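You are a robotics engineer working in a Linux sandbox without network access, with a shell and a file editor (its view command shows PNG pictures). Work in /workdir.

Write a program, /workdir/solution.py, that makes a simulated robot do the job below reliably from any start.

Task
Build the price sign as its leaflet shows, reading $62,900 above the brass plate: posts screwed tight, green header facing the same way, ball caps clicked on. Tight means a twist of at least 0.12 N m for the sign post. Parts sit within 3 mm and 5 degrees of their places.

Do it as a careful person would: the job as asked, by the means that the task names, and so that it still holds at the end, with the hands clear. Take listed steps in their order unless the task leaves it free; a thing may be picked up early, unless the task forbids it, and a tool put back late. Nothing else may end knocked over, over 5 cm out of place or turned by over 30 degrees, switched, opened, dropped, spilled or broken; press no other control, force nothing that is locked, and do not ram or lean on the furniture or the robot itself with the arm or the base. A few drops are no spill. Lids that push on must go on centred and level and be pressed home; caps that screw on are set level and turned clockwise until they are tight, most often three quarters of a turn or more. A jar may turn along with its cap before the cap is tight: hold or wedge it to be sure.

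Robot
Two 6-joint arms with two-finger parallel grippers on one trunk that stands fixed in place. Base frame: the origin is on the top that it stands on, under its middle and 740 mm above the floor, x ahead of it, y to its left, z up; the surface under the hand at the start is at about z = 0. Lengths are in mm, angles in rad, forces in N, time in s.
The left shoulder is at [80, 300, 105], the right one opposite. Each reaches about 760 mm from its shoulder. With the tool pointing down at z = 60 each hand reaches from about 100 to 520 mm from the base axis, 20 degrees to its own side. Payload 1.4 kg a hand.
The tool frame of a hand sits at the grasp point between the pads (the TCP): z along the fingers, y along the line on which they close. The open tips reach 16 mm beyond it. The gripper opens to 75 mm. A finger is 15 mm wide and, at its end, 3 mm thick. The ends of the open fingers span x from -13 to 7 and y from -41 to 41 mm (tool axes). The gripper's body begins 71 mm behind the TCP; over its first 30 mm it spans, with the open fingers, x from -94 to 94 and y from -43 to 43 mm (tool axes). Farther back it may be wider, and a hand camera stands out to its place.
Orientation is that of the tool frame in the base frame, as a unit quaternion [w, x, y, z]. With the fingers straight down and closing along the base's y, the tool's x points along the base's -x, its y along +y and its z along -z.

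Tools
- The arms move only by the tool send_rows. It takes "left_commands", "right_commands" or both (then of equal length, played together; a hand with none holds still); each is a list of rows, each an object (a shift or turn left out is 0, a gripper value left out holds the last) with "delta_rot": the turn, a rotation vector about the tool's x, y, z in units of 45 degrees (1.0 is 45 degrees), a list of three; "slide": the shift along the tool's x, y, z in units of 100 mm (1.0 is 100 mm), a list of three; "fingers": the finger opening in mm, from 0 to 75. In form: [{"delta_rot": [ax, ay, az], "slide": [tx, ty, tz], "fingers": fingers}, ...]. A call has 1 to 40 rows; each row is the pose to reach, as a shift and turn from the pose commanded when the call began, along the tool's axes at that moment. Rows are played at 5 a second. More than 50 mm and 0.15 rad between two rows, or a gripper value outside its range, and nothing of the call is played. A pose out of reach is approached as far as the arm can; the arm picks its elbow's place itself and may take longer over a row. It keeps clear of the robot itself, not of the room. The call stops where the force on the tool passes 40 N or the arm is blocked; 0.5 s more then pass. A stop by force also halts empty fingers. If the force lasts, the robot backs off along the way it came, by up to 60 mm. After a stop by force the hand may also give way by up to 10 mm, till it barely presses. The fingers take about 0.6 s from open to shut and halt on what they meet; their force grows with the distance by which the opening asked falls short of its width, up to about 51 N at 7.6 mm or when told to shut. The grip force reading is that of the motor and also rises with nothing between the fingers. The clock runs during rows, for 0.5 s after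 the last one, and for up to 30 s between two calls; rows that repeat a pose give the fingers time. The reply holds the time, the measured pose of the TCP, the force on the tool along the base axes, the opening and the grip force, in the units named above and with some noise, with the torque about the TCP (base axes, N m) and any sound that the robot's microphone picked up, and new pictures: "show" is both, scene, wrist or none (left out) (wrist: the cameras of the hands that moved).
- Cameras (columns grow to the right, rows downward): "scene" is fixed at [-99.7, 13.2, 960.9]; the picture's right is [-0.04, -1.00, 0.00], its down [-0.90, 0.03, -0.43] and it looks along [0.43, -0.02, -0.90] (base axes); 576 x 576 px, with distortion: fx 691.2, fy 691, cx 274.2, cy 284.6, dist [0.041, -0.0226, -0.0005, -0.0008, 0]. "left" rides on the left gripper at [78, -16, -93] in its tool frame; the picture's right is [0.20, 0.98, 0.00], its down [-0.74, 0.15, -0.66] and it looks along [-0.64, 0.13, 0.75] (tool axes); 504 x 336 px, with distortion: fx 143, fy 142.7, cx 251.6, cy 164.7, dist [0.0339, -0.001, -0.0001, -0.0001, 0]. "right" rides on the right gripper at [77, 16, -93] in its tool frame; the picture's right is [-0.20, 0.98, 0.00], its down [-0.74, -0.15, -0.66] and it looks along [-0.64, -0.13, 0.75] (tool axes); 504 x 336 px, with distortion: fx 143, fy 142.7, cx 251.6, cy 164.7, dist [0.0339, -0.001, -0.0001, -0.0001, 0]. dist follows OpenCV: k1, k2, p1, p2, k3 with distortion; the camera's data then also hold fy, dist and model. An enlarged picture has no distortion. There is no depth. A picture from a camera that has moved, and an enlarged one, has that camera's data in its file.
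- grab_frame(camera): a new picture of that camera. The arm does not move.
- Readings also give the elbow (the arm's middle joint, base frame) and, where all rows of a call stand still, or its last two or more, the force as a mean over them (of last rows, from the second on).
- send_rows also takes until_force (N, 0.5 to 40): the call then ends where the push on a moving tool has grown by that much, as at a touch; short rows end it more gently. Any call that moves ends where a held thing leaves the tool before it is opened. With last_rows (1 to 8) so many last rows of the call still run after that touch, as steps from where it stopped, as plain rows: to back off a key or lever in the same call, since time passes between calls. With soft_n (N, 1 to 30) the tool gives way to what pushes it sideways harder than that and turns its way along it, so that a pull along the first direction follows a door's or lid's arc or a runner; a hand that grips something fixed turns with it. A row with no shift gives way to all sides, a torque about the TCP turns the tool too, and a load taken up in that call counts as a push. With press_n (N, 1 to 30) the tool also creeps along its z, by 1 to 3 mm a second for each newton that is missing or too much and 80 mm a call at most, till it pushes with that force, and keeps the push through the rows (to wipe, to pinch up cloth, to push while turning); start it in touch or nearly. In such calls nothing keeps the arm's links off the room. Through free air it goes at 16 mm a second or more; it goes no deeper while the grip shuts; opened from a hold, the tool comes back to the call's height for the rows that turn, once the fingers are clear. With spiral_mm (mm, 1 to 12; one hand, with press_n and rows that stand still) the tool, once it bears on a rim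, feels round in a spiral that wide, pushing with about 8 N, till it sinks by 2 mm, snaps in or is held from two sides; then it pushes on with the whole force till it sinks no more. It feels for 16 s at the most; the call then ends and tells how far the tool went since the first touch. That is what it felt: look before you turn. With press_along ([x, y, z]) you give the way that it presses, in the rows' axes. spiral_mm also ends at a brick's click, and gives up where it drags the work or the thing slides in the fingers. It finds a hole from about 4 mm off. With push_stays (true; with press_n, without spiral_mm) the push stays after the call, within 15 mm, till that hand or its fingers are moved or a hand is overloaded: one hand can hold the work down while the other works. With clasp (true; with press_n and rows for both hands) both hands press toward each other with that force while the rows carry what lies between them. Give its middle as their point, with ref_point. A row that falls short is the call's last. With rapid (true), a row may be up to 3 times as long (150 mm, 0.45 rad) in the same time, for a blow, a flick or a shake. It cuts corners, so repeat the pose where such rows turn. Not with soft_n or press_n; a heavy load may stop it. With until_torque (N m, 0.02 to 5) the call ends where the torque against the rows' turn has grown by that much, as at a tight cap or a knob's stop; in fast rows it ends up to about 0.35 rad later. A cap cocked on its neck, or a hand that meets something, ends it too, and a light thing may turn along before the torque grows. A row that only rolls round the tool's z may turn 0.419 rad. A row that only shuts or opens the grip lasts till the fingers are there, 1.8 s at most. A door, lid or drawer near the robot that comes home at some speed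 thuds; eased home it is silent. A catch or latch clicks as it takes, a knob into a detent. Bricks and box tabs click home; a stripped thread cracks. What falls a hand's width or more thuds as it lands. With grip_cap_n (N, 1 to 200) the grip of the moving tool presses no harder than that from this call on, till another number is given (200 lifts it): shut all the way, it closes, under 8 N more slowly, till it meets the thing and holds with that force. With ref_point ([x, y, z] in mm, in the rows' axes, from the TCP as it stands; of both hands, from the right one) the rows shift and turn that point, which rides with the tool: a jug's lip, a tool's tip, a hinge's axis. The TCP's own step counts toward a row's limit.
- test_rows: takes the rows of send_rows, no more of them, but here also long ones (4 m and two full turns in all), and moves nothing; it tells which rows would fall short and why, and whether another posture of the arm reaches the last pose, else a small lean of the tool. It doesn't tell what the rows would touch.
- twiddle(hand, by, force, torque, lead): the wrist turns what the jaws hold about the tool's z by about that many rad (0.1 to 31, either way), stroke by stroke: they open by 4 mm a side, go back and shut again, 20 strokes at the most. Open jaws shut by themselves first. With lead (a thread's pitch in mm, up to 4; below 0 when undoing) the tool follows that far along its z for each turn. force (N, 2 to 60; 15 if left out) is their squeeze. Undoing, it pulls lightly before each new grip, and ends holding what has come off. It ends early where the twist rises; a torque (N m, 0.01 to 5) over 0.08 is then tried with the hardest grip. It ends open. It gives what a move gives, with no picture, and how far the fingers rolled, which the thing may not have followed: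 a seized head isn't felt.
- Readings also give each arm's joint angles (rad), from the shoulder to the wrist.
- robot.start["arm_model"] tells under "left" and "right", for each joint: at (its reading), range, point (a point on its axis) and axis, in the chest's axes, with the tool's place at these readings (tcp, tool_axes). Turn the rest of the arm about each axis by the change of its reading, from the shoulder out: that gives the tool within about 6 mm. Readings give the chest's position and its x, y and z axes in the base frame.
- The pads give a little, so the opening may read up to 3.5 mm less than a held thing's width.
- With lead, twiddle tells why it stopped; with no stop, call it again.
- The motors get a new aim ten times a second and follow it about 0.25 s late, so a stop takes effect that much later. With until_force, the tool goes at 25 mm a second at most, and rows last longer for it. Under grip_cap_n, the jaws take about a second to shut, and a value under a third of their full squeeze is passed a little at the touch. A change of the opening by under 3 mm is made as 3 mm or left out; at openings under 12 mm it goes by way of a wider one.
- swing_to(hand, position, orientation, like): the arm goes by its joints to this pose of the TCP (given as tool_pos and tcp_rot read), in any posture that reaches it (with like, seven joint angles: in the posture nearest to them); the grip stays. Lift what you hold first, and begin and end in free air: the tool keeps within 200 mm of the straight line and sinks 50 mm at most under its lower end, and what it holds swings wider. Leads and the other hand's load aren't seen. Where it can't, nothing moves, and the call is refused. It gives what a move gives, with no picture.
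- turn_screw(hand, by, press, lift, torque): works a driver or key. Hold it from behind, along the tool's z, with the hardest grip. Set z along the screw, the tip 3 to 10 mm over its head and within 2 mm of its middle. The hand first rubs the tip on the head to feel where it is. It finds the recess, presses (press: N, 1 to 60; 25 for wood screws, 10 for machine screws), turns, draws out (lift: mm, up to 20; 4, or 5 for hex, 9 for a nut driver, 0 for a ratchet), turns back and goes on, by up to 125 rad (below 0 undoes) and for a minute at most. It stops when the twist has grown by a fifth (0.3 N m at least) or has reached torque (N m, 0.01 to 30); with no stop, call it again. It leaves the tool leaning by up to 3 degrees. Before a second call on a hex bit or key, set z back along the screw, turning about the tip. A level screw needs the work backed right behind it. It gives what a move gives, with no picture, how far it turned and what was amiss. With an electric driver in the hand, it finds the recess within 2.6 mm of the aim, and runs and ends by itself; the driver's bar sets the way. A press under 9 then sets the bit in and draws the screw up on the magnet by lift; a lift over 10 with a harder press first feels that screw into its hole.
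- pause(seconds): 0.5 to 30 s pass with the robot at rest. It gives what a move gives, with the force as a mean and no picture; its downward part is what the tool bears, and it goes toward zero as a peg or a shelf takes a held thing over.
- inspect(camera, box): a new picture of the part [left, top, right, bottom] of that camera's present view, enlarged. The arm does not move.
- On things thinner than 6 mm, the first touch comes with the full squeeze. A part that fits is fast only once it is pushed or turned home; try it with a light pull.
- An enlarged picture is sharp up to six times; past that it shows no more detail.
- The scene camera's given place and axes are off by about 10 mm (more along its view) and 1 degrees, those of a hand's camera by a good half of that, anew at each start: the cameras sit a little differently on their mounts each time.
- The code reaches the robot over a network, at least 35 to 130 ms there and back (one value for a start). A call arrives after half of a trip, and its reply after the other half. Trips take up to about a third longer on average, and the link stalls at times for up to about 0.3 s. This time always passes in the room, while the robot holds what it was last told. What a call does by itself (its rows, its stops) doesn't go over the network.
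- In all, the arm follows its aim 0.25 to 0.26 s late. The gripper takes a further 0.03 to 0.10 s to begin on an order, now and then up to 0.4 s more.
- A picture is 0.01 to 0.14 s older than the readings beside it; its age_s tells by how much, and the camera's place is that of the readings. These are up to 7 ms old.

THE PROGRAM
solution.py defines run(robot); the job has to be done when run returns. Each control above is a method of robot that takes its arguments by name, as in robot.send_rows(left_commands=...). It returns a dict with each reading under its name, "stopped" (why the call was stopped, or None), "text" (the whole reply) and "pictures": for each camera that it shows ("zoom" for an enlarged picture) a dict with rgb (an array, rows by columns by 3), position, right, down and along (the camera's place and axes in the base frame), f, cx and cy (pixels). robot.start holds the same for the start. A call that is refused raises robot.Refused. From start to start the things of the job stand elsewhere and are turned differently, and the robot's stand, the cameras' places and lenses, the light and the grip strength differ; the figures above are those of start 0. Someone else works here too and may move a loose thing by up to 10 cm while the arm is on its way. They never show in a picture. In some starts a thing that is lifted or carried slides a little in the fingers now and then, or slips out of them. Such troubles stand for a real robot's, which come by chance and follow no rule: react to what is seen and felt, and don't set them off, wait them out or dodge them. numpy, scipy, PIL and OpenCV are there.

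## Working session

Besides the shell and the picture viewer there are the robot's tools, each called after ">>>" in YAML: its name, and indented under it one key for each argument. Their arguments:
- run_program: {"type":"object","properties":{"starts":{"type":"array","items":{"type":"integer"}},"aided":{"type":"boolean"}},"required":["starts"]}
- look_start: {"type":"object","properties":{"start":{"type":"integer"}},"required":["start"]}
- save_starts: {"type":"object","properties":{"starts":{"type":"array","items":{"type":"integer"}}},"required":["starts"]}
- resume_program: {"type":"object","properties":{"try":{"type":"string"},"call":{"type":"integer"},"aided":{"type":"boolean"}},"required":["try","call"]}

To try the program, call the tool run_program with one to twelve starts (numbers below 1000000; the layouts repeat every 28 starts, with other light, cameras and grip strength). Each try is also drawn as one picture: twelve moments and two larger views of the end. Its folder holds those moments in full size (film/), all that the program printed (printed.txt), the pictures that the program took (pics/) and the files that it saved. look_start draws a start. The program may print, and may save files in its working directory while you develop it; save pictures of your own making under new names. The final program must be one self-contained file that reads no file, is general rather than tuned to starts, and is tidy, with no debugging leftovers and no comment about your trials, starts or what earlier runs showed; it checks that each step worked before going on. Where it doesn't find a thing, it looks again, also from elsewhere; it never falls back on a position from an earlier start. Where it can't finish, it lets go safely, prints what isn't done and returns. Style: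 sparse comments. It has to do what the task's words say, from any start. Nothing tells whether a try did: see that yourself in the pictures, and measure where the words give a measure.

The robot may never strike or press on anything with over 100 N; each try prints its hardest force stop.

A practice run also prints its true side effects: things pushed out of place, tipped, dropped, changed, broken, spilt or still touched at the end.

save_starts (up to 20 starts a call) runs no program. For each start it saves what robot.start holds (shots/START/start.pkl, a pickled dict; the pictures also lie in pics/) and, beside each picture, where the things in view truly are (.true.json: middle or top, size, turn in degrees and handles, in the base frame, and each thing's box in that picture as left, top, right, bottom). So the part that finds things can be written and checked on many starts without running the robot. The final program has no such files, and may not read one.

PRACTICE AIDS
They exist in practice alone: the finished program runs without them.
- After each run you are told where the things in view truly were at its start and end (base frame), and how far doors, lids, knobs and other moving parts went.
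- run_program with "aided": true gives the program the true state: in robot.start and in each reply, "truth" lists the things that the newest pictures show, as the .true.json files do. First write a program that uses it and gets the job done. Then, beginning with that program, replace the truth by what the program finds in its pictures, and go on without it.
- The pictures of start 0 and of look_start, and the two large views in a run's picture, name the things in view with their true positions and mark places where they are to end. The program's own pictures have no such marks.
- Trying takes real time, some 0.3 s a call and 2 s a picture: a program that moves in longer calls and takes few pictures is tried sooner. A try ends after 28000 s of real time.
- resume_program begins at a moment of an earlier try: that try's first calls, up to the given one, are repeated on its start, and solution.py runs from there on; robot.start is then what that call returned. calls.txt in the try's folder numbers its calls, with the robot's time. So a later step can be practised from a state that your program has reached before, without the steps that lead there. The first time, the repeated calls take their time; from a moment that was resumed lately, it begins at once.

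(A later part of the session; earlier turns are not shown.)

```bash
cd /workdir; ls; wc -l src/*.py; cat build.py; ls dev; ls runs
```

```text
build.py
dev
lg.sh
mont.py
old
pics
runs
shots
solution.py
src
start0
v
  183 src/a_geom.py
  264 src/b_vision.py
   69 src/c_chain.py
  103 src/d_parts.py
  182 src/e_belief.py
  178 src/f_arm.py
  195 src/g_bench.py
  202 src/h_plan.py
  419 src/i_job.py
 1795 total
import sys,glob,re
src=''.join(open(f).read() for f in sorted(glob.glob('/workdir/src/[a-z]_*.py')))
if len(sys.argv)>1 and sys.argv[1]=='final':
    src=''.join(l for l in src.splitlines(True) if not l.rstrip().endswith('#dbg'))
else:
    src+=open('/workdir/dev/dbg.py').read()
    for f in sys.argv[1:]: src+='\n\n'+open(f).read()
compile(src,'s','exec');open('/workdir/solution.py','w').write(src);print(len(src.splitlines()),'lines')
arm.pkl
base.py
dbg.py
ed.py
fake.py
fing.pkl
kin.py
lib.py
p1.py
p2.py
p3.py
q1.py
q2.py
q3.py
q4.py
q5.py
q6.py
replay.py
skip.py
t1.py
t10.py
t11.py
t12.py
t13.py
t14.py
t15.py
t16.py
t17.py
t18.py
t19.py
t2.py
t20.py
t21.py
t22.py
t23.py
t24.py
t25.py
t26.py
t27.py
t3.py
t4.py
t5.py
t6.py
t7.py
t8.py
t9.py
tr.py
003_start0
004_start0
005_start0
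006_start1
006_start4
006_start7
007_start7
008_start7
009_start7
010_start7
011_start7
012_start7
013_start7
014_start1
014_start10
014_start7
015_start1
015_start10
015_start7
016_start1
016_start10
016_start12
016_start16
016_start20
016_start24
016_start3
016_start5
017_start10
```

```bash
cd /workdir; cat src/a_geom.py src/b_vision.py
```

```text
import itertools
from collections import namedtuple

import cv2
import numpy as np
from scipy.linalg import block_diag
from scipy.spatial import ConvexHull
from scipy.spatial.distance import cdist
from scipy.spatial.transform import Rotation

# ---------------------------------------------------------------- geometry

X, Y, Z = np.eye(3)
DEG = np.pi / 180
inv = np.linalg.inv
norm = np.linalg.norm


def unit(v):
    return v / np.maximum(norm(v, axis=-1, keepdims=True), 1e-12)


def rot(v):
    return cv2.Rodrigues(np.asarray(v, float))[0]


def rotvec(R):
    return Rotation.from_matrix(R[:3, :3]).as_rotvec()


def upright(R):
    u, _, v = np.linalg.svd(R)
    return u @ v


def skew(v):
    return np.array([[0, -v[2], v[1]], [v[2], 0, -v[0]], [-v[1], v[0], 0]])


def pose(R=np.eye(3), p=(0, 0, 0)):
    T = np.eye(4)
    T[:3, :3], T[:3, 3] = R, p
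    return T


def shift(x=0., y=0., z=0.):
    return pose(p=(x, y, z))


def turn(axis, angle):
    return pose(rot(axis * angle))


def flat(x, y, yaw, z=0.):
    return pose(rot(Z * yaw), (x, y, z))


def twist(v):
    return pose(rot(v[3:6]), v[:3])


def untwist(T):
    return np.r_[T[:3, 3], rotvec(T)]


def adjoint(T):
    R = T[:3, :3]
    return np.block([[R, skew(T[:3, 3]) @ R], [np.zeros((3, 3)), R]])


def apply(T, pts):
    return np.asarray(pts) @ T[:3, :3].T + T[:3, 3]


def yaw_of(T):
    return np.arctan2(T[1, 0], T[0, 0])


def angle_between(a, b):
    return np.arccos(np.clip(unit(a) @ unit(b), -1, 1))


def blend(A, B, t):
    return pose(A[:3, :3] @ rot(t * rotvec(inv(A) @ B)), (1 - t) * A[:3, 3] + t * B[:3, 3])


class Solid:
    """A convex body with its faces and edges."""

    def __init__(self, pts):
        self.pts = pts = np.asarray(pts, float)
        hull = ConvexHull(pts)
        self.planes = hull.equations[np.unique(hull.equations.round(4) + 0., axis=0, return_index=True)[1]]
        edges = []
        for i, (corners, others) in enumerate(zip(hull.simplices, hull.neighbors)):
            for k, j in enumerate(others):
                n, m = hull.equations[i, :3], hull.equations[j, :3]
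                if i < j and n @ m < 0.99999:
                    edges.append([*pts[np.delete(corners, k)], n, m])
        self.edges = np.array(edges)
        crate = np.c_[np.r_[np.eye(3), -np.eye(3)], np.r_[-pts.max(0), pts.min(0)]]
        self.bounds = crate if len(self.planes) > 10 else np.unique(np.r_[crate, self.planes].round(4) + 0., axis=0)

    def outline(self, eye, step):
        """Points on the silhouette seen from eye, with their tangents and outward directions."""
        a, b, n, m = self.edges.transpose(1, 0, 2)
        rim = (((eye - a) * n).sum(1) > 0) != (((eye - a) * m).sum(1) > 0)
        return sample_edges(a[rim], b[rim], (n + m)[rim], step)

    def hides(self, eye, pts, reach=0.995):
        """Whether the sight line from eye to each point passes through this body."""
        height = self.planes[:, :3] @ eye + self.planes[:, 3]
        rate = (pts - eye) @ self.planes[:, :3].T
        rate[np.abs(rate) < 1e-9] = 1e-9
        t = -height / rate
        enter = np.where(rate < 0, t, 0).max(1)
        return enter < np.minimum(np.where(rate > 0, t, np.inf).min(1), reach)

    def distance(self, pts):
        """A lower bound on the distance of points from this body."""
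        return np.max(self.bounds[:, :3] @ pts.T + self.bounds[:, 3:], 0)


def sample_edges(a, b, outward, step):
    count = np.maximum(1, np.round(norm(b - a, axis=1) / step)).astype(int)
    k = np.repeat(np.arange(len(a)), count)
    t = (np.arange(len(k)) - np.repeat(np.cumsum(count) - count, count) + 0.5) / count[k]
    return a[k] + t[:, None] * (b - a)[k], unit(b - a)[k], unit(outward)[k]


def box(x, y, z):
    return Solid(list(itertools.product(x, y, z)))


def lathe(*profile, sides=24, x=0.):
    a = np.arange(sides) * 2 * np.pi / sides
    return Solid([(x + r * np.cos(t), r * np.sin(t), z) for r, z in profile for t in a])


def passes_near(eye, pts, centres, radii):
    """Whether the sight line from eye to each point meets one of the balls."""
    length = norm(pts - eye, axis=1)[:, None]
    ahead = (pts - eye) @ (centres - eye).T / length
    nearest = np.clip(ahead, 0, length)
    return (((centres - eye) ** 2).sum(1) - 2 * nearest * ahead + nearest ** 2 < np.square(radii)).any(1)


class Shape:
    """Convex solids of given materials; rims are the edges of openings in upward faces."""

    def __init__(self, *solids, rims=()):
        self.solids, self.rims = solids, np.array(rims, float).reshape(-1, 3, 3)
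        self.material = solids[0][1]
        self.pts = np.vstack([solid.pts for solid, _ in solids])
        self.centre = (self.pts.min(0) + self.pts.max(0)) / 2
        self.radius = norm(self.pts - self.centre, axis=1).max()
        skin = np.vstack([self.pts] + [sample_edges(s.edges[:, 0], s.edges[:, 1], s.edges[:, 2], 8)[0] for s, _ in solids])
        self.skin = skin[np.unique((skin / 13).round(), axis=0, return_index=True)[1]]

    def hides(self, eye, pts, reach=0.995):
        hidden = passes_near(eye, pts, self.centre[None], self.radius)
        if hidden.any():
            hidden[hidden] = np.any([solid.hides(eye, pts[hidden], reach) for solid, _ in self.solids], 0)
        return hidden

    def distance(self, pts):
        return np.min([solid.distance(pts) for solid, _ in self.solids], 0)

    def contours(self, eye, step):
        """For each material: visible points of the outline, their tangents and their outward directions."""
        for solid, material in self.solids:
            p, tangent, out = solid.outline(eye, step)
            side = np.cross(tangent, unit(p - eye))
            side = unit(side * np.sign((side * out).sum(1))[:, None])
            keep = np.ones(len(p), bool)
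            for other, stuff in self.solids:
                if other is not solid:
                    keep &= ~other.hides(eye, p + 0.6 * side, np.inf if stuff == material else 0.999)
            yield material, p[keep], tangent[keep], side[keep]
        if len(self.rims) and eye[2] > self.rims[0, 0, 2]:
            p, tangent, out = sample_edges(*self.rims.transpose(1, 0, 2), step)
            keep = ~self.hides(eye, p + 0.3 * Z)
            yield "rim", p[keep], tangent[keep], out[keep]


# ---------------------------------------------------------------- pictures

def chroma(rgb):
    level = np.log(rgb + 4.)
    return level[..., 0] - level[..., 1], level[..., 1] - level[..., 2]


def ramp(x, low, high):
    return np.clip((x - low) / (high - low), 0, 1)


def table_colour(rgb):
    """The colour of the commonest chroma among the pixels of middling brightness."""
    rgb = cv2.blur(rgb.astype(np.float32), (5, 5))
    level = rgb.mean(-1)
    rgb = rgb[(level > 0.55 * np.percentile(level, 80)) & (level < 235)]
    uv = np.stack(chroma(rgb), 1)
    near = np.ones(len(uv), bool)
    for radius in (0.12, 0.08, 0.05):
        off = norm(uv - np.median(uv[near], 0), axis=1)
        near = off <= max(radius, off.min())
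    u, v = np.median(uv[near], 0)
    return (np.median(rgb[near, 1]) + 4) * np.exp([u, 0, -v]) - 4


def likeness(material, rgb, table):
    """How well colours fit a material, from 0 to 1, judged against the colour of the grey table."""
    u, v = (a - b for a, b in zip(chroma(rgb), chroma(table)))
    level = rgb.mean(-1)
    if material == "red":
        return ramp(u - 0.7 * np.maximum(v, 0), 0.06, 0.20)
    if material == "green":
        return ramp(0.5 * np.minimum(v, 0.15) - u, 0.11, 0.24)
    if material == "brass":
        return ramp(v, 0.28, 0.50)
    if material == "wood":
        return ramp(v, 0.08, 0.20) * ramp(u, 0.0, 0.08) * ramp(v - 0.7 * u, -0.05, 0.03)
    if material == "dark":
        return ramp(-level, -115, -80) * ramp(-np.abs(u), -0.25, -0.15) * ramp(-v, -0.2, -0.08)
    grey = ramp(-np.abs(u), -0.22, -0.12) * ramp(-v, -0.24, -0.12)
    return grey * (ramp(level / table.mean(), 1.15, 1.35) if material == "paper" else ramp(level, 35, 60))


def camera_pose(shot):
    return pose(upright(np.array([shot["right"], shot["down"], shot["along"]], float).T), shot["position"])


class Picture:
    """A shot with its lens; its pose follows what is believed about the camera that took it."""

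    def __init__(self, shot, camera):
        self.rgb = cv2.GaussianBlur(shot["rgb"].astype(np.float32), (0, 0), 0.7)
        self.camera = camera
        if camera.arm:
            camera.arm.stand(camera_pose(shot) @ inv(camera.mount))
        self.f = np.array([shot["f"], shot.get("fy", shot["f"])])
        self.c = np.array([shot["cx"], shot["cy"]]) - 0.5
        self.k = np.array(shot.get("dist", np.zeros(5)), float)
        self.size = np.array(self.rgb.shape[1::-1])

    @property
    def pose(self):
        return self.camera.pose

    def distort(self, xy):
        k, x, y = self.k, xy[..., 0], xy[..., 1]
        r = np.minimum(x * x + y * y, 6.)
        s = 1 + r * (k[0] + r * (k[1] + r * k[4]))
        return np.stack([x * s + 2 * k[2] * x * y + k[3] * (r + 2 * x * x),
                         y * s + 2 * k[3] * x * y + k[2] * (r + 2 * y * y)], -1)

    def project(self, pts):
        """Pixels of points given in the camera's frame."""
        return self.distort(pts[..., :2] / np.maximum(pts[..., 2:], 1.)) * self.f + self.c

    def pixels(self, pts):
        return self.project(apply(inv(self.pose), pts))

    def on_plane(self, px, z):
        """Where the sight lines of pixels meet the level z."""
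        seen = (np.asarray(px, float) - self.c) / self.f
        xy = seen.copy()
        for _ in range(8):
            xy += 0.9 * (seen - self.distort(xy))
        C = self.pose
        ray = np.concatenate([xy, np.ones_like(xy[..., :1])], -1) @ C[:3, :3].T
        return C[:3, 3] + ray * (z - C[2, 3]) / np.minimum(ray[..., 2:], -1e-3)

    def inside(self, px, margin=2):
        return ((px >= margin) & (px < self.size - 1 - margin)).all(-1)

    def colours(self, px):
        px = px.astype(np.float32)
        return cv2.remap(self.rgb, px[..., 0], px[..., 1], cv2.INTER_LINEAR, borderMode=cv2.BORDER_REPLICATE)

    def likeness(self, material, rgb=None):
        return likeness(material, self.rgb if rgb is None else rgb, self.camera.table)

    def face(self, T, x, y, z, least=0.12):
        """The colours, one to the mm, on a part of the plane y of a thing at T; None unless it faces the camera."""
        across, up = np.meshgrid(np.arange(*x), np.arange(*z))
        pts = apply(T, np.stack([across, np.full(up.shape, y), up], -1))
        px = self.pixels(pts)
        facing = unit(self.pose[:3, 3] - pts.mean((0, 1))) @ -T[:3, 1]
        return self.colours(px) if facing > least and self.inside(px).all() else None

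    def silhouette(self, shape, T, border=0):
        """A mask of the shape at T and the pixel of the mask's corner; None if it is far out of view."""
        local = inv(self.pose) @ T
        hulls = [self.project(apply(local, solid.pts)) for solid, _ in shape.solids]
        low, high = np.floor(np.vstack(hulls).min(0)) - border, np.ceil(np.vstack(hulls).max(0)) + border
        if (high - low > 3 * self.size).any() or apply(local, shape.pts)[:, 2].min() < 10:
            return None
        mask = np.zeros((high - low + 1).astype(int)[::-1], np.uint8)
        for px in hulls:
            cv2.fillConvexPoly(mask, cv2.convexHull(((px - low) * 16).round().astype(np.int32)), 1, shift=4)
        return mask, low.astype(int)

    def mask(self, shape, T):
        outline = self.silhouette(shape, T)
        if outline is None:
            return np.zeros(self.size[::-1], bool)
        return window(outline[0], -outline[1], self.size) > 0


def read_glyph(face):
    """The sign that fits a tile's face (x from -21, z from 14) best, and how well it fits."""
    def strokes(image):
        return cv2.GaussianBlur(image, (0, 0), 1.2) - cv2.GaussianBlur(image, (0, 0), 6)

    level = face.mean(-1)
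    ink = strokes(1 - level / cv2.morphologyEx(level, cv2.MORPH_CLOSE, np.ones((9, 9))))
    fits = {}
    for sign, lines in GLYPHS.items():
        drawn = np.zeros((46, 36), np.float32)
        cv2.polylines(drawn, [np.int32(line).reshape(-1, 2) - np.int32([-18, 17]) for line in lines], False, 1, 2)
        fits[sign] = cv2.matchTemplate(ink, strokes(drawn), cv2.TM_CCOEFF_NORMED).max()
    log("   glyph", sorted(((round(float(v), 2), k) for k, v in fits.items()), reverse=True)[:3])  #dbg
    return max(fits.items(), key=lambda item: item[1])


def window(image, corner, size):
    """A part of an image, filled with zeros where it reaches beyond it."""
    move = np.array([[1., 0, -corner[0]], [0, 1, -corner[1]]])
    return cv2.warpAffine(image, move, (int(size[0]), int(size[1])), flags=cv2.INTER_NEAREST)


def best_overlap(pic, votes, shape, T, play):
    """Slide a shape over the table, by play mm at most, to where it covers the most votes.

    Returns their sum, the share of the silhouette that this makes, and the new pose.
    """
    outline = pic.silhouette(shape, T)
    if outline is None:
        return 0, 0, T
    mask, corner = outline
    centre = apply(T, shape.centre)
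    reach = int(np.clip(play * pic.f[0] / norm(centre - pic.pose[:3, 3]), 2, 200))
    area = window(votes, corner - reach, np.array(mask.shape[::-1]) + 2 * reach)
    _, gain, _, spot = cv2.minMaxLoc(cv2.matchTemplate(area, mask.astype(np.float32), cv2.TM_CCORR))
    moved = pic.on_plane(pic.pixels(centre) + spot - reach, centre[2])
    return gain, gain / mask.sum(), shift(*(moved - centre)) @ T


def patches(pic, votes, least):
    """The middles of the connected patches of positive votes that show at least so many mm² of table."""
    mask = cv2.morphologyEx((votes > 0).astype(np.uint8), cv2.MORPH_CLOSE, np.ones((3, 3)))
    _, _, stats, middles = cv2.connectedComponentsWithStats(mask)
    stats, middles = stats[1:], middles[1:]
    scale = norm(pic.on_plane(middles, 20) - pic.pose[:3, 3], axis=1) / pic.f[0]
    area = stats[:, cv2.CC_STAT_AREA] * scale ** 2
    return [middles[k] for k in np.argsort(-area) if area[k] > least and stats[k, cv2.CC_STAT_AREA] > 8]


def best_pose(pic, votes, kind, middle):
    """The resting pose of a kind of thing that best explains the votes round a pixel, as best_overlap gives it."""
    shape, trials = kind.shape, []
    for rest, yaws in kind.rests:
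        centre = apply(rest, shape.centre)
        spot = pic.on_plane(middle, centre[2])
        for yaw in yaws:
            T = flat(*spot[:2], yaw) @ shift(-centre[0], -centre[1]) @ rest
            trials.append(best_overlap(pic, votes, shape, T, 0.7 * shape.radius + 10))
    T = max(trials, key=lambda trial: trial[0])[2]
    about = shift(*apply(T, shape.centre))
    return max((best_overlap(pic, votes, shape, about @ turn(Z, angle) @ inv(about) @ T, 10)
                for angle in np.linspace(-1, 1, 7) * min(0.15, 10 / shape.radius)), key=lambda trial: trial[0])


def pixel_rates(pic, T, p, normal):
    """How fast the points p of a shape at T (camera frame) move along the normals under a twist of the shape."""
    q = apply(T, p)
    px = pic.project(q)
    rate = np.stack([((pic.project(q + 0.01 * axis) - px) * normal).sum(1) / 0.01 for axis in T[:3, :3].T], 1)
    return np.c_[rate, np.cross(p, rate)]


def find_edges(pic, T, shape, doubt, hidden):
    """Match the outline of a shape at T (camera frame), whose twist has the covariance doubt, to edges.

    Returns, for each match, the shape's point, the edge's pixel and normal, the pixels searched and the
    least scatter to expect; and how many points were sought.
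    """
    eye = inv(T)[:3, 3]
    width = 2 if pic.f[0] < 250 else 3
    step = np.clip(5 * norm(eye - shape.centre) / pic.f[0], shape.radius / 60, 6)
    found, sought = [np.zeros((0, 9))], 0
    for material, p, tangent, out in shape.contours(eye, step):
        q = apply(T, p)
        keep = (q[:, 2] > 15) & pic.inside(pic.project(q), 2 * width)
        if keep.any():
            keep[keep] = ~hidden(p[keep]) & ~hidden(p[keep] + 2 * out[keep] + (material == "rim") * 0.5 * Z)
        p, q, tangent, out = p[keep], q[keep], tangent[keep], out[keep]
        px = pic.project(q)
        along = unit(pic.project(q + 0.1 * tangent @ T[:3, :3].T) - px)
        normal = along[:, ::-1] * (1, -1)
        normal *= np.sign(((pic.project(q + 0.1 * out @ T[:3, :3].T) - px) * normal).sum(1))[:, None]
        rates = pixel_rates(pic, T, p, normal)
        spread = np.sqrt(((rates @ doubt) * rates).sum(1))
        scale = norm(rates[:, :3], axis=1)
        scatter = np.maximum(0.5, 0.15 * scale)
        reach = np.minimum(3 * spread + np.maximum(3, 4 * scatter), 90)
        keep = (spread < 2 * scale) & (scale > 1) if material == "rim" else np.ones(len(p), bool)
        if not keep.any():
            continue
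        p, px, along, normal, reach, scatter = (a[keep] for a in (p, px, along, normal, reach, scatter))
        where, seen = strongest_edges(pic, material, px, along, normal, reach, width)
        found.append(np.c_[p, px + where[:, None] * normal, normal, reach, scatter][seen])
        sought += len(p)
    return np.split(np.vstack(found), [3, 5, 7, 8], axis=1), sought


def strongest_edges(pic, material, px, along, normal, reach, width):
    """How far along each normal the material ends, and whether such an edge was seen."""
    span = int(reach.max()) + 2 * width + 1
    offsets = np.arange(-span, span + 1)
    line = px[:, None] + offsets[None, :, None] * normal[:, None]
    profile = np.mean([pic.colours(line + s * along[:, None]) for s in (-1.5, 0, 1.5)], 0)
    smooth = cv2.blur(profile, (width, 1), anchor=(0, 0))
    mid = np.arange(2 * width, len(offsets) - 2 * width)
    inner, outer = smooth[:, mid - 2 * width + 1], smooth[:, mid + width]
    slope = norm(profile[:, mid + 1] - profile[:, mid - 1], axis=-1)
    if material == "rim":
        gate = ramp(np.log((inner[..., 0] + 4) / (outer[..., 0] + 4)), 0.05, 0.2)
    elif material == "white":
        gate = pic.likeness(material, inner) * ramp(norm(inner - outer, axis=-1), 5, 15)
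    elif material == "dark":
        gate = pic.likeness(material, inner) * ramp(outer.mean(-1) / (inner.mean(-1) + 4), 1.1, 1.4)
    else:
        inside, outside = (np.maximum(pic.likeness(material, rgb), (material == "red") * pic.likeness("brass", rgb))
                           for rgb in (inner, outer))
        gate = ramp(inside - outside, 0.2, 0.6)
    if material == "green":
        greener = ramp(chroma(outer)[0] - chroma(inner)[0], 0.01, 0.06)
        gate = np.maximum(gate, 0.7 * greener * ramp(outer.mean(-1) / (inner.mean(-1) + 4), 1.1, 1.4))
    peak = np.zeros(slope.shape, bool)
    peak[:, 1:-1] = (slope[:, 1:-1] >= slope[:, :-2]) & (slope[:, 1:-1] > slope[:, 2:])
    far = np.abs(offsets[mid]) / reach[:, None]
    score = peak * gate * np.sqrt(slope) * (1 - 0.5 * far ** 2) * (far <= 1) * pic.inside(line[:, mid], width)
    best = np.clip(score.argmax(1), 1, len(mid) - 2)
    a, b, c = (slope[np.arange(len(px)), best + d] for d in (-1, 0, 1))
    return offsets[mid][best] + 0.5 * (a - c) / np.minimum(a - 2 * b + c, -1e-6), score.max(1) > 1.2
```

```bash
cd /workdir; cat src/c_chain.py src/d_parts.py src/e_belief.py
```

```text
# ---------------------------------------------------------------- kinematics

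class Chain:
    """The kinematics of one arm as its model gives them; all methods take batches."""

    JOINTS = [0, 1, 3, 4, 5, 6]

    def __init__(self, start, side):
        model = start["arm_model"][side]
        chest = pose(np.array(start["chest axes"], float).T, start["chest position"])
        self.at = np.array(model["at"])[self.JOINTS]
        self.limits = np.array(model["range"])[self.JOINTS].T
        self.points = apply(chest, np.array(model["point"])[self.JOINTS])
        self.axes = unit(np.array(model["axis"])[self.JOINTS] @ chest[:3, :3].T)
        self.home = pose(upright(chest[:3, :3] @ np.array(model["tool_axes"]).T), apply(chest, model["tcp"]))
        p, a = self.points, self.axes
        self.wrist = p[5] + a[5] * ((p[4] - p[5]) @ a[5])

    def forward(self, q):
        """The tool's pose, and a point and the direction of each joint's axis."""
        q = np.asarray(q, float)
        T = np.broadcast_to(np.eye(4), q.shape[:-1] + (4, 4))
        points, axes = [], []
        for j, (p, a) in enumerate(zip(self.points, self.axes)):
            points.append(T[..., :3, :3] @ p + T[..., :3, 3])
            axes.append(T[..., :3, :3] @ a)
            angle, K = (q[..., j] - self.at[j])[..., None, None], skew(a)
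            link = np.zeros(T.shape)
            link[..., :3, :3] = np.eye(3) + np.sin(angle) * K + (1 - np.cos(angle)) * (K @ K)
            link[..., :3, 3], link[..., 3, 3] = p - link[..., :3, :3] @ p, 1
            T = T @ link
        return T @ self.home, np.stack(points, -2), np.stack(axes, -2)

    def inverse(self, T):
        """Joint angles with the elbow up; not a number where the pose is out of reach."""
        p, a = self.points, self.axes
        ahead = unit(np.cross(a[1], Z))
        side = np.cross(Z, ahead)
        move = T @ inv(self.home)
        wrist = move[..., :3, :3] @ self.wrist + move[..., :3, 3] - p[0]
        bearing = np.arctan2(wrist @ side, wrist @ ahead)
        c, s = np.cos(bearing), np.sin(bearing)
        roll = move[..., :3, :3] @ a[5]

        def plane(v):
            return v @ ahead + 1j * v[..., 2]

        def turned(v):
            return c * (v @ ahead) + s * (v @ side) + 1j * v[..., 2]

        pitch = -np.angle(turned(roll) / plane(a[5]))
        across = np.arcsin(np.clip(c * (roll @ side) - s * (roll @ ahead), -1, 1))
        upper, fore = plane(p[2] - p[1]), plane(p[3] - p[2])
        span = turned(wrist) - plane(self.wrist - p[3]) * np.exp(-1j * pitch) - plane(p[1] - p[0])
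        cosine = (abs(span) ** 2 - abs(upper) ** 2 - abs(fore) ** 2) / (2 * abs(upper) * abs(fore))
        elbow = np.arccos(np.where(abs(cosine) < 0.985, cosine, np.nan)) + np.angle(fore / upper)
        with np.errstate(invalid="ignore"):
            shoulder = -np.angle(span / (upper + fore * np.exp(-1j * elbow)))
        q = self.at + np.stack([bearing * np.sign(a[0, 2]), shoulder, elbow, pitch - shoulder - elbow,
                                (across - np.arcsin(a[5] @ side)) * np.sign(np.cross(a[4], a[5]) @ side), 0 * c], -1)
        short = self.forward(q)[0]
        q[..., 5] += np.sign(a[5] @ self.home[:3, 2]) * np.arctan2((short[..., :3, 1] * T[..., :3, 0]).sum(-1),
                                                                  (short[..., :3, 0] * T[..., :3, 0]).sum(-1))
        return q

    def margin(self, q):
        return np.nan_to_num(np.minimum(q - self.limits[0], self.limits[1] - q).min(-1), nan=-9.)


# ---------------------------------------------------------------- the parts and the gripper

PRICE = "$62900"
PLINTH_TOP, SLOT_FLOOR, RACK_FLOOR, STUD_X = 26, 13.5, 5, 162
POST_FOOT, POST_SHOULDER, POST_TOP, BAR, BALL = 26.8, 69, 93, 12, 24.5
OPENING, ABOVE = 22, 28
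DOWN = pose(np.diag([-1., 1, -1]))

# The strokes on a tile's face: x from its middle and z from its foot, in turn.
GLYPHS = {
    "$": [[1, 59, 1, 22], [10, 50, 5, 53, -4, 53, -9, 48, -5, 43, 6, 39, 10, 33, 6, 28, -4, 28, -9, 32]],
    "0": [[0, 57, 6, 55, 10, 47, 10, 35, 6, 27, 0, 24, -6, 27, -11, 35, -11, 47, -6, 55, 0, 57]],
    "1": [[-7, 50, 1, 57, 1, 24]],
    "2": [[-14, 51, -10, 56, -3, 57, 3, 54, 5, 48, 2, 41, -14, 25, 5, 25], [14, 26, 12, 20]],
    "3": [[-9, 53, -3, 57, 5, 56, 9, 50, 7, 44, -1, 42, 7, 40, 11, 33, 7, 26, -1, 24, -9, 29]],
    "4": [[5, 24, 5, 57, -11, 34, 11, 34]],
    "5": [[9, 56, -8, 56, -9, 42, 0, 45, 8, 42, 10, 35, 7, 27, 0, 24, -6, 25, -10, 29]],
    "6": [[7, 57, 0, 57, -6, 53, -10, 44, -11, 34, -7, 27, 0, 24, 7, 27, 11, 34, 7, 41, 0, 43, -7, 41, -11, 34]],
    "7": [[-10, 56, 10, 56, -3, 24]],
    "8": [[0, 42, -8, 47, -7, 54, 0, 57, 7, 54, 8, 47, 0, 42, -10, 36, -8, 27, 0, 24, 8, 27, 10, 36, 0, 42]],
    "9": [[-7, 24, 0, 25, 6, 28, 10, 37, 11, 48, 7, 55, 0, 57, -7, 55, -11, 48, -7, 41, 0, 39, 7, 41, 11, 48]],
}

Grasp = namedtuple("Grasp", "pose width cost")
Kind = namedtuple("Kind", "name shape rests grasps round", defaults=((), False))


def slot_rims(count, pitch, z):
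    rims = []
    for x, s in itertools.product((np.arange(count) - (count - 1) / 2) * pitch, (-1, 1)):
        rims.append([(x - 21.6, s * 4.6, z), (x + 21.6, s * 4.6, z), -s * Y])
        rims.append([(x + s * 21.6, -4.6, z), (x + s * 21.6, 4.6, z), -s * X])
    return rims


def lying(shape, T, count):
    """A resting pose on the table and the headings to try for it."""
    return shift(z=-apply(T, shape.pts)[:, 2].min()) @ T, np.arange(count) * 2 * np.pi / count


def grasps(z, width, tilts, spins=(0,), back=0., cost=0.):
    """Grasps round the point z of a part's axis, from its top, tilted about the closing line."""
    return [Grasp(shift(z=z) @ turn(Z, spin * DEG) @ DOWN @ turn(Y, tilt * DEG) @ shift(z=-back), width,
                  cost + (tilt / 45) ** 2 * (not back)) for spin in spins for tilt in tilts]


def make_kinds():
    level, along = np.eye(4), np.arange(0, 180, 4) * DEG
    plinth = Shape((box((-180, 180), (-36, 36), (0, PLINTH_TOP)), "red"),
                   *[(lathe((4, PLINTH_TOP), (4, 36.5), (3, 38), x=x), "brass") for x in (-STUD_X, STUD_X)],
                   rims=slot_rims(6, 47, PLINTH_TOP))
    rack = Shape((box((-215, 215), (-25, 25), (0, 16)), "wood"), rims=slot_rims(8, 52, 16))
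    leaflet = Shape((Solid([(x, y + t, z) for x in (-210, 210) for t in (0, 3) for y, z in ((0, 0), (130, 266))]), "paper"))
    tile = Shape((box((-21, 21), (-4, 4), (0, 66)), "white"))
    gable = Solid([(x, y, z) for y in (-4, 4) for x, z in ((-125, BAR), (125, BAR), (125, 44), (-125, 44), (0, 80))])
    header = Shape((box((-180, 180), (-16, 16), (0, BAR)), "green"), (gable, "green"))
    post = Shape((lathe((10, 0), (10, POST_SHOULDER)), "brass"),
                 (lathe((4, POST_SHOULDER), (4, 91.5), (3, POST_TOP)), "brass"))
    cap = Shape((lathe((10.4, 0), (10.4, 12.5), (7, 16)), "brass"),
                (lathe((7, 15), (12.3, 22), (12.5, 27.5), (9.5, 32), (3, 36)), "brass"))
    endwise = [Grasp(grasp.pose @ turn(Z, np.pi / 2), 36, 2) for grasp in grasps(18, 36, (-85, 85), back=7)]
    return (Kind("plinth", plinth, [(level, along)]),
            Kind("rack", rack, [(level, along)]),
            Kind("leaflet", leaflet, [(level, np.arange(-120, -59, 4) * DEG)]),
            Kind("tile", tile, [(level, along[::3]), lying(tile, turn(X, np.pi / 2), 16)],
                 grasps(60, 8, (0, -15, 15, -30, 30), (0, 180))),
            Kind("header", header, [(level, along)], grasps(58, 8, (0, -12, 12, -24, 24, -36, 36), (0, 180))),
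            Kind("post", post, [(level, [0]), lying(post, turn(Y, np.pi / 2), 24)],
                 grasps(66, 20, [0]) + grasps(45, 20, (-55, 55, -90, 90), back=8, cost=1), True),
            Kind("cap", cap, [lying(cap, turn(Y, 85 * DEG), 24), (level, [0])],
                 grasps(BALL, 25, [s * tilt for tilt in (15, 32, 50, 60, 72, 85, 100, 115, 130, 145) for s in (-1, 1)], back=7)
                 + endwise, True))


PLINTH, RACK, LEAFLET, TILE, HEADER, POST, CAP = make_kinds()


def finger_kind(side):
    def section(z, back, front, thick, bevel):
        return [(back, 0, z), (front + bevel, side * min(bevel, 1), z), (front, side * thick, z),
                (back, side * min(thick, 5), z)]

    tip, middle, root = section(16, -5.5, 6, 3, 0), section(-13, -26.5, 7, 8, 3), section(-35, -37, 8, 16.5, 0)
    return Kind("finger", Shape((Solid(tip + middle), "dark"), (Solid(middle + root), "dark")), ())


FINGERS = {side: finger_kind(side) for side in (-1, 1)}
FINGER_BALLS = np.array([(x, y, z, r) for z, y, r, xs in (
    (14, 1.5, 2, (-4, 4)), (7, 2, 3, (-9, 4)), (-1, 3, 3.5, (-14, -5, 4)), (-13, 4, 5, (-22, -9, 4)),
    (-24, 6, 7, (-26, -12, 2)), (-37, 8, 9, (-31, -15, 0)), (-56, 8, 13, (-58, -32, -4))) for x in xs], float)
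PALM_BALLS = np.array([(-43 + 36 * np.cos(a), 29 * np.sin(a), -86, 16) for a in np.arange(8) * np.pi / 4]
                      + [(-43, 0, -118, 44), (25, 0, -100, 16), (50, 0, -100, 16)])
TRUNK = Kind("trunk", Shape((lathe((52, 0), (52, 95), sides=8), "dark"), (box((-200, 24), (-24, 24), (95, 500)), "dark")), ())


def rack_slot(k):
    return shift((k - 3.5) * 52, 0, RACK_FLOOR)


def plinth_slot(k):
    return shift((k - 2.5) * 47, 0, SLOT_FLOOR)


# ---------------------------------------------------------------- what is believed about poses

SEEN = 0.4


class Belief:
    """A Kalman filter over the errors of all frames: cameras, arms and things. It is also the world's frame."""

    pose, located = np.eye(4), True

    def __init__(self):
        self.x, self.P = np.zeros(0), np.zeros((0, 0))

    def rates(self):
        return np.zeros((6, len(self.x)))

    def enrol(self, count):
        self.x, self.P = np.pad(self.x, (0, count)), np.pad(self.P, (0, count))
        return np.arange(len(self.x) - count, len(self.x))

    def fade(self, at, keep, sigma):
        """Keep that share of some errors and add new doubt to them."""
        self.x[at] *= keep
        self.P[at] *= np.reshape(keep, (-1, 1))
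        self.P[:, at] *= keep
        self.P[at, at] += np.square(sigma)

    def observe(self, pictures, things, blockers, doubt=None):
        """Learn from the outlines of things; tells for each thing in view what share of its outline was found."""
        prior, failed, things = self.x, {}, list(things)
        while things:
            self.x = prior
            P, shares = self.align(pictures, things, blockers, doubt)
            log("  saw", {t.name: round(float(s), 2) for t, s in shares.items()})  #dbg
            worst = min(shares, key=shares.get, default=None)
            if worst is None or shares[worst] > SEEN:
                self.P = P
                return failed | shares
            failed[worst] = shares[worst]
            things = [thing for thing in shares if thing is not worst]
        self.x = prior
        return failed

    def state(self):
        return self.x.copy(), self.P.copy()

    def align(self, pictures, things, blockers, doubt):
        prior, P, shares = self.x, self.P, {}
        for width in (1, 0.65, 0.4, 0.22, 0.1, 0.03):
            placed = [(blocker, blocker.pose) for blocker in blockers]
            terms = [Sighting(pic, thing, placed, width, doubt) for pic in pictures for thing in things]
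            things = [thing for thing in things if sum(t.sought for t in terms if t.thing is thing) >= 12]
            terms = [term for term in terms if term.thing in things]
            if not terms:
                self.x = prior
                return self.P, {}
            for tight in (1, 0.6, 0.4):
                H, weight, pull, blur = zip(*(term.linearise(tight) for term in terms))
                H, weight, blur = np.vstack(H), block_diag(*weight), np.diag(np.concatenate(blur) ** 2)
                gain = self.P @ H.T @ inv(np.eye(len(H)) + weight @ (H @ self.P @ H.T + blur))
                self.x = prior + gain @ (weight @ H @ (self.x - prior) - np.concatenate(pull))
            P = self.P - gain @ weight @ H @ self.P
        for thing in things:
            mine = [term for term in terms if term.thing is thing]
            shares[thing] = sum(term.fitting() for term in mine) / sum(term.sought for term in mine)
        return (P + P.T) / 2, shares


class Sighting:
    """The edges that one picture shows of one thing."""

    def __init__(self, pic, thing, blockers, width, doubt):
        self.pic, self.thing = pic, thing
        T, H = self.relative()
        doubt = H @ thing.belief.P @ H.T if doubt is None else np.diag(np.square(doubt))
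        eye, place = pic.pose[:3, 3], thing.pose

        def hidden(pts):
            pts = apply(place, pts)
            return np.any([b.hides(B, eye, pts) for b, B in blockers if b is not thing] + [np.zeros(len(pts))], 0)

        found, self.sought = find_edges(pic, T, thing.shape, doubt * width ** 2, hidden)
        self.p, self.px, self.normal = found[:3]
        self.reach, self.scatter = found[3][:, 0], found[4][:, 0]

    def relative(self):
        """The thing's pose in the camera's frame, and how its twist there depends on the errors."""
        T = self.thing.pose
        return inv(self.pic.pose) @ T, adjoint(inv(T)) @ (self.thing.rates() - self.pic.camera.rates())

    def misfit(self, T):
        return ((self.pic.project(apply(T, self.p)) - self.px) * self.normal).sum(1)

    def linearise(self, tight):
        T, H = self.relative()
        r, J = self.misfit(T), pixel_rates(self.pic, T, self.p, self.normal)
        spread = np.maximum(self.scatter, 0.3 * tight * self.reach)
        w = 1 / (1 + (r / (1.5 * spread)) ** 2) ** 2 / (2.5 * spread) ** 2
        blur = 0.08 + 0.15 * norm(T[:3, 3]) / self.pic.f[0]
        return H, J.T @ (w[:, None] * J), J.T @ (w * r), blur * np.repeat([1, 1 / self.thing.shape.radius], 3)

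    def fitting(self):
        return (np.abs(self.misfit(self.relative()[0])) < 3 * self.scatter).sum()


def doubts(x, y, z, about_x, about_y, about_z):
    return np.array([x, y, z, about_x * DEG, about_y * DEG, about_z * DEG])


def on_table(slide, spin):
    return doubts(slide, slide, 0, 0, 0, spin)


IN_SLOT = doubts(0.4, 0.4, 0.3, 1.5, 0.3, 0.7)
SCREWED = doubts(0.1, 0.1, 0.7, 0.1, 0.1, 0)
GRIPPED = doubts(0.7, 0.3, 0.7, 0.5, 1.5, 0.5)
SLIDING = doubts(4, 0.3, 4, 1, 8, 1)


class Frame:
    """A pose that rides on a parent frame; its error is a twist along the parent's axes about a pivot."""

    def __init__(self, belief):
        self.belief, self.at, self.parent = belief, belief.enrol(6), None
        self.pivot, self.rest = np.eye(4), turn(Z, -np.pi / 2)

    def attach(self, parent, rel, sigma, pivot=None):
        self.parent, self.pivot = parent, shift(*(rel[:3, 3] if pivot is None else pivot))
        self.rest = inv(self.pivot) @ rel
        self.belief.fade(self.at, 0, sigma)

    def loosen(self, sigma):
        self.belief.fade(self.at, 1, sigma)

    @property
    def located(self):
        return self.parent is not None and self.parent.located

    @property
    def rel(self):
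        return self.pivot @ twist(self.belief.x[self.at]) @ self.rest

    @property
    def pose(self):
        return self.parent.pose @ self.rel

    def rates(self):
        """How the world twist of this frame depends on the errors."""
        J = self.parent.rates()
        J[:, self.at] = adjoint(self.parent.pose @ self.pivot @ shift(*self.belief.x[self.at[:3]]))
        return J


class Thing(Frame):
    def __init__(self, belief, kind):
        super().__init__(belief)
        self.kind, self.shape, self.name = kind, kind.shape, kind.name
        self.sign = self.grasp = self.site = None

    def points(self):
        return apply(self.pose, self.shape.pts)

    def redefine(self, turned):
        """Relabel the sides of a symmetric thing."""
        self.rest = self.rest @ turned

    def hides(self, T, eye, pts):
        back = inv(T)
        return self.shape.hides(apply(back, eye), apply(back, pts))


class Camera(Frame):
    """The scene camera, or the camera of an arm."""

    def __init__(self, belief, name, shot, arm=None):
        super().__init__(belief)
        self.name, self.arm, self.table = name, arm, table_colour(shot["rgb"])
        self.mount = inv(arm.read) @ camera_pose(shot) if arm else camera_pose(shot)
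        self.attach(arm or belief, self.mount, doubts(6, 6, 6, 0.6, 0.6, 0.6) if arm else doubts(10, 10, 16, 1, 1, 1))
        self.lens = Picture(shot, self)
```

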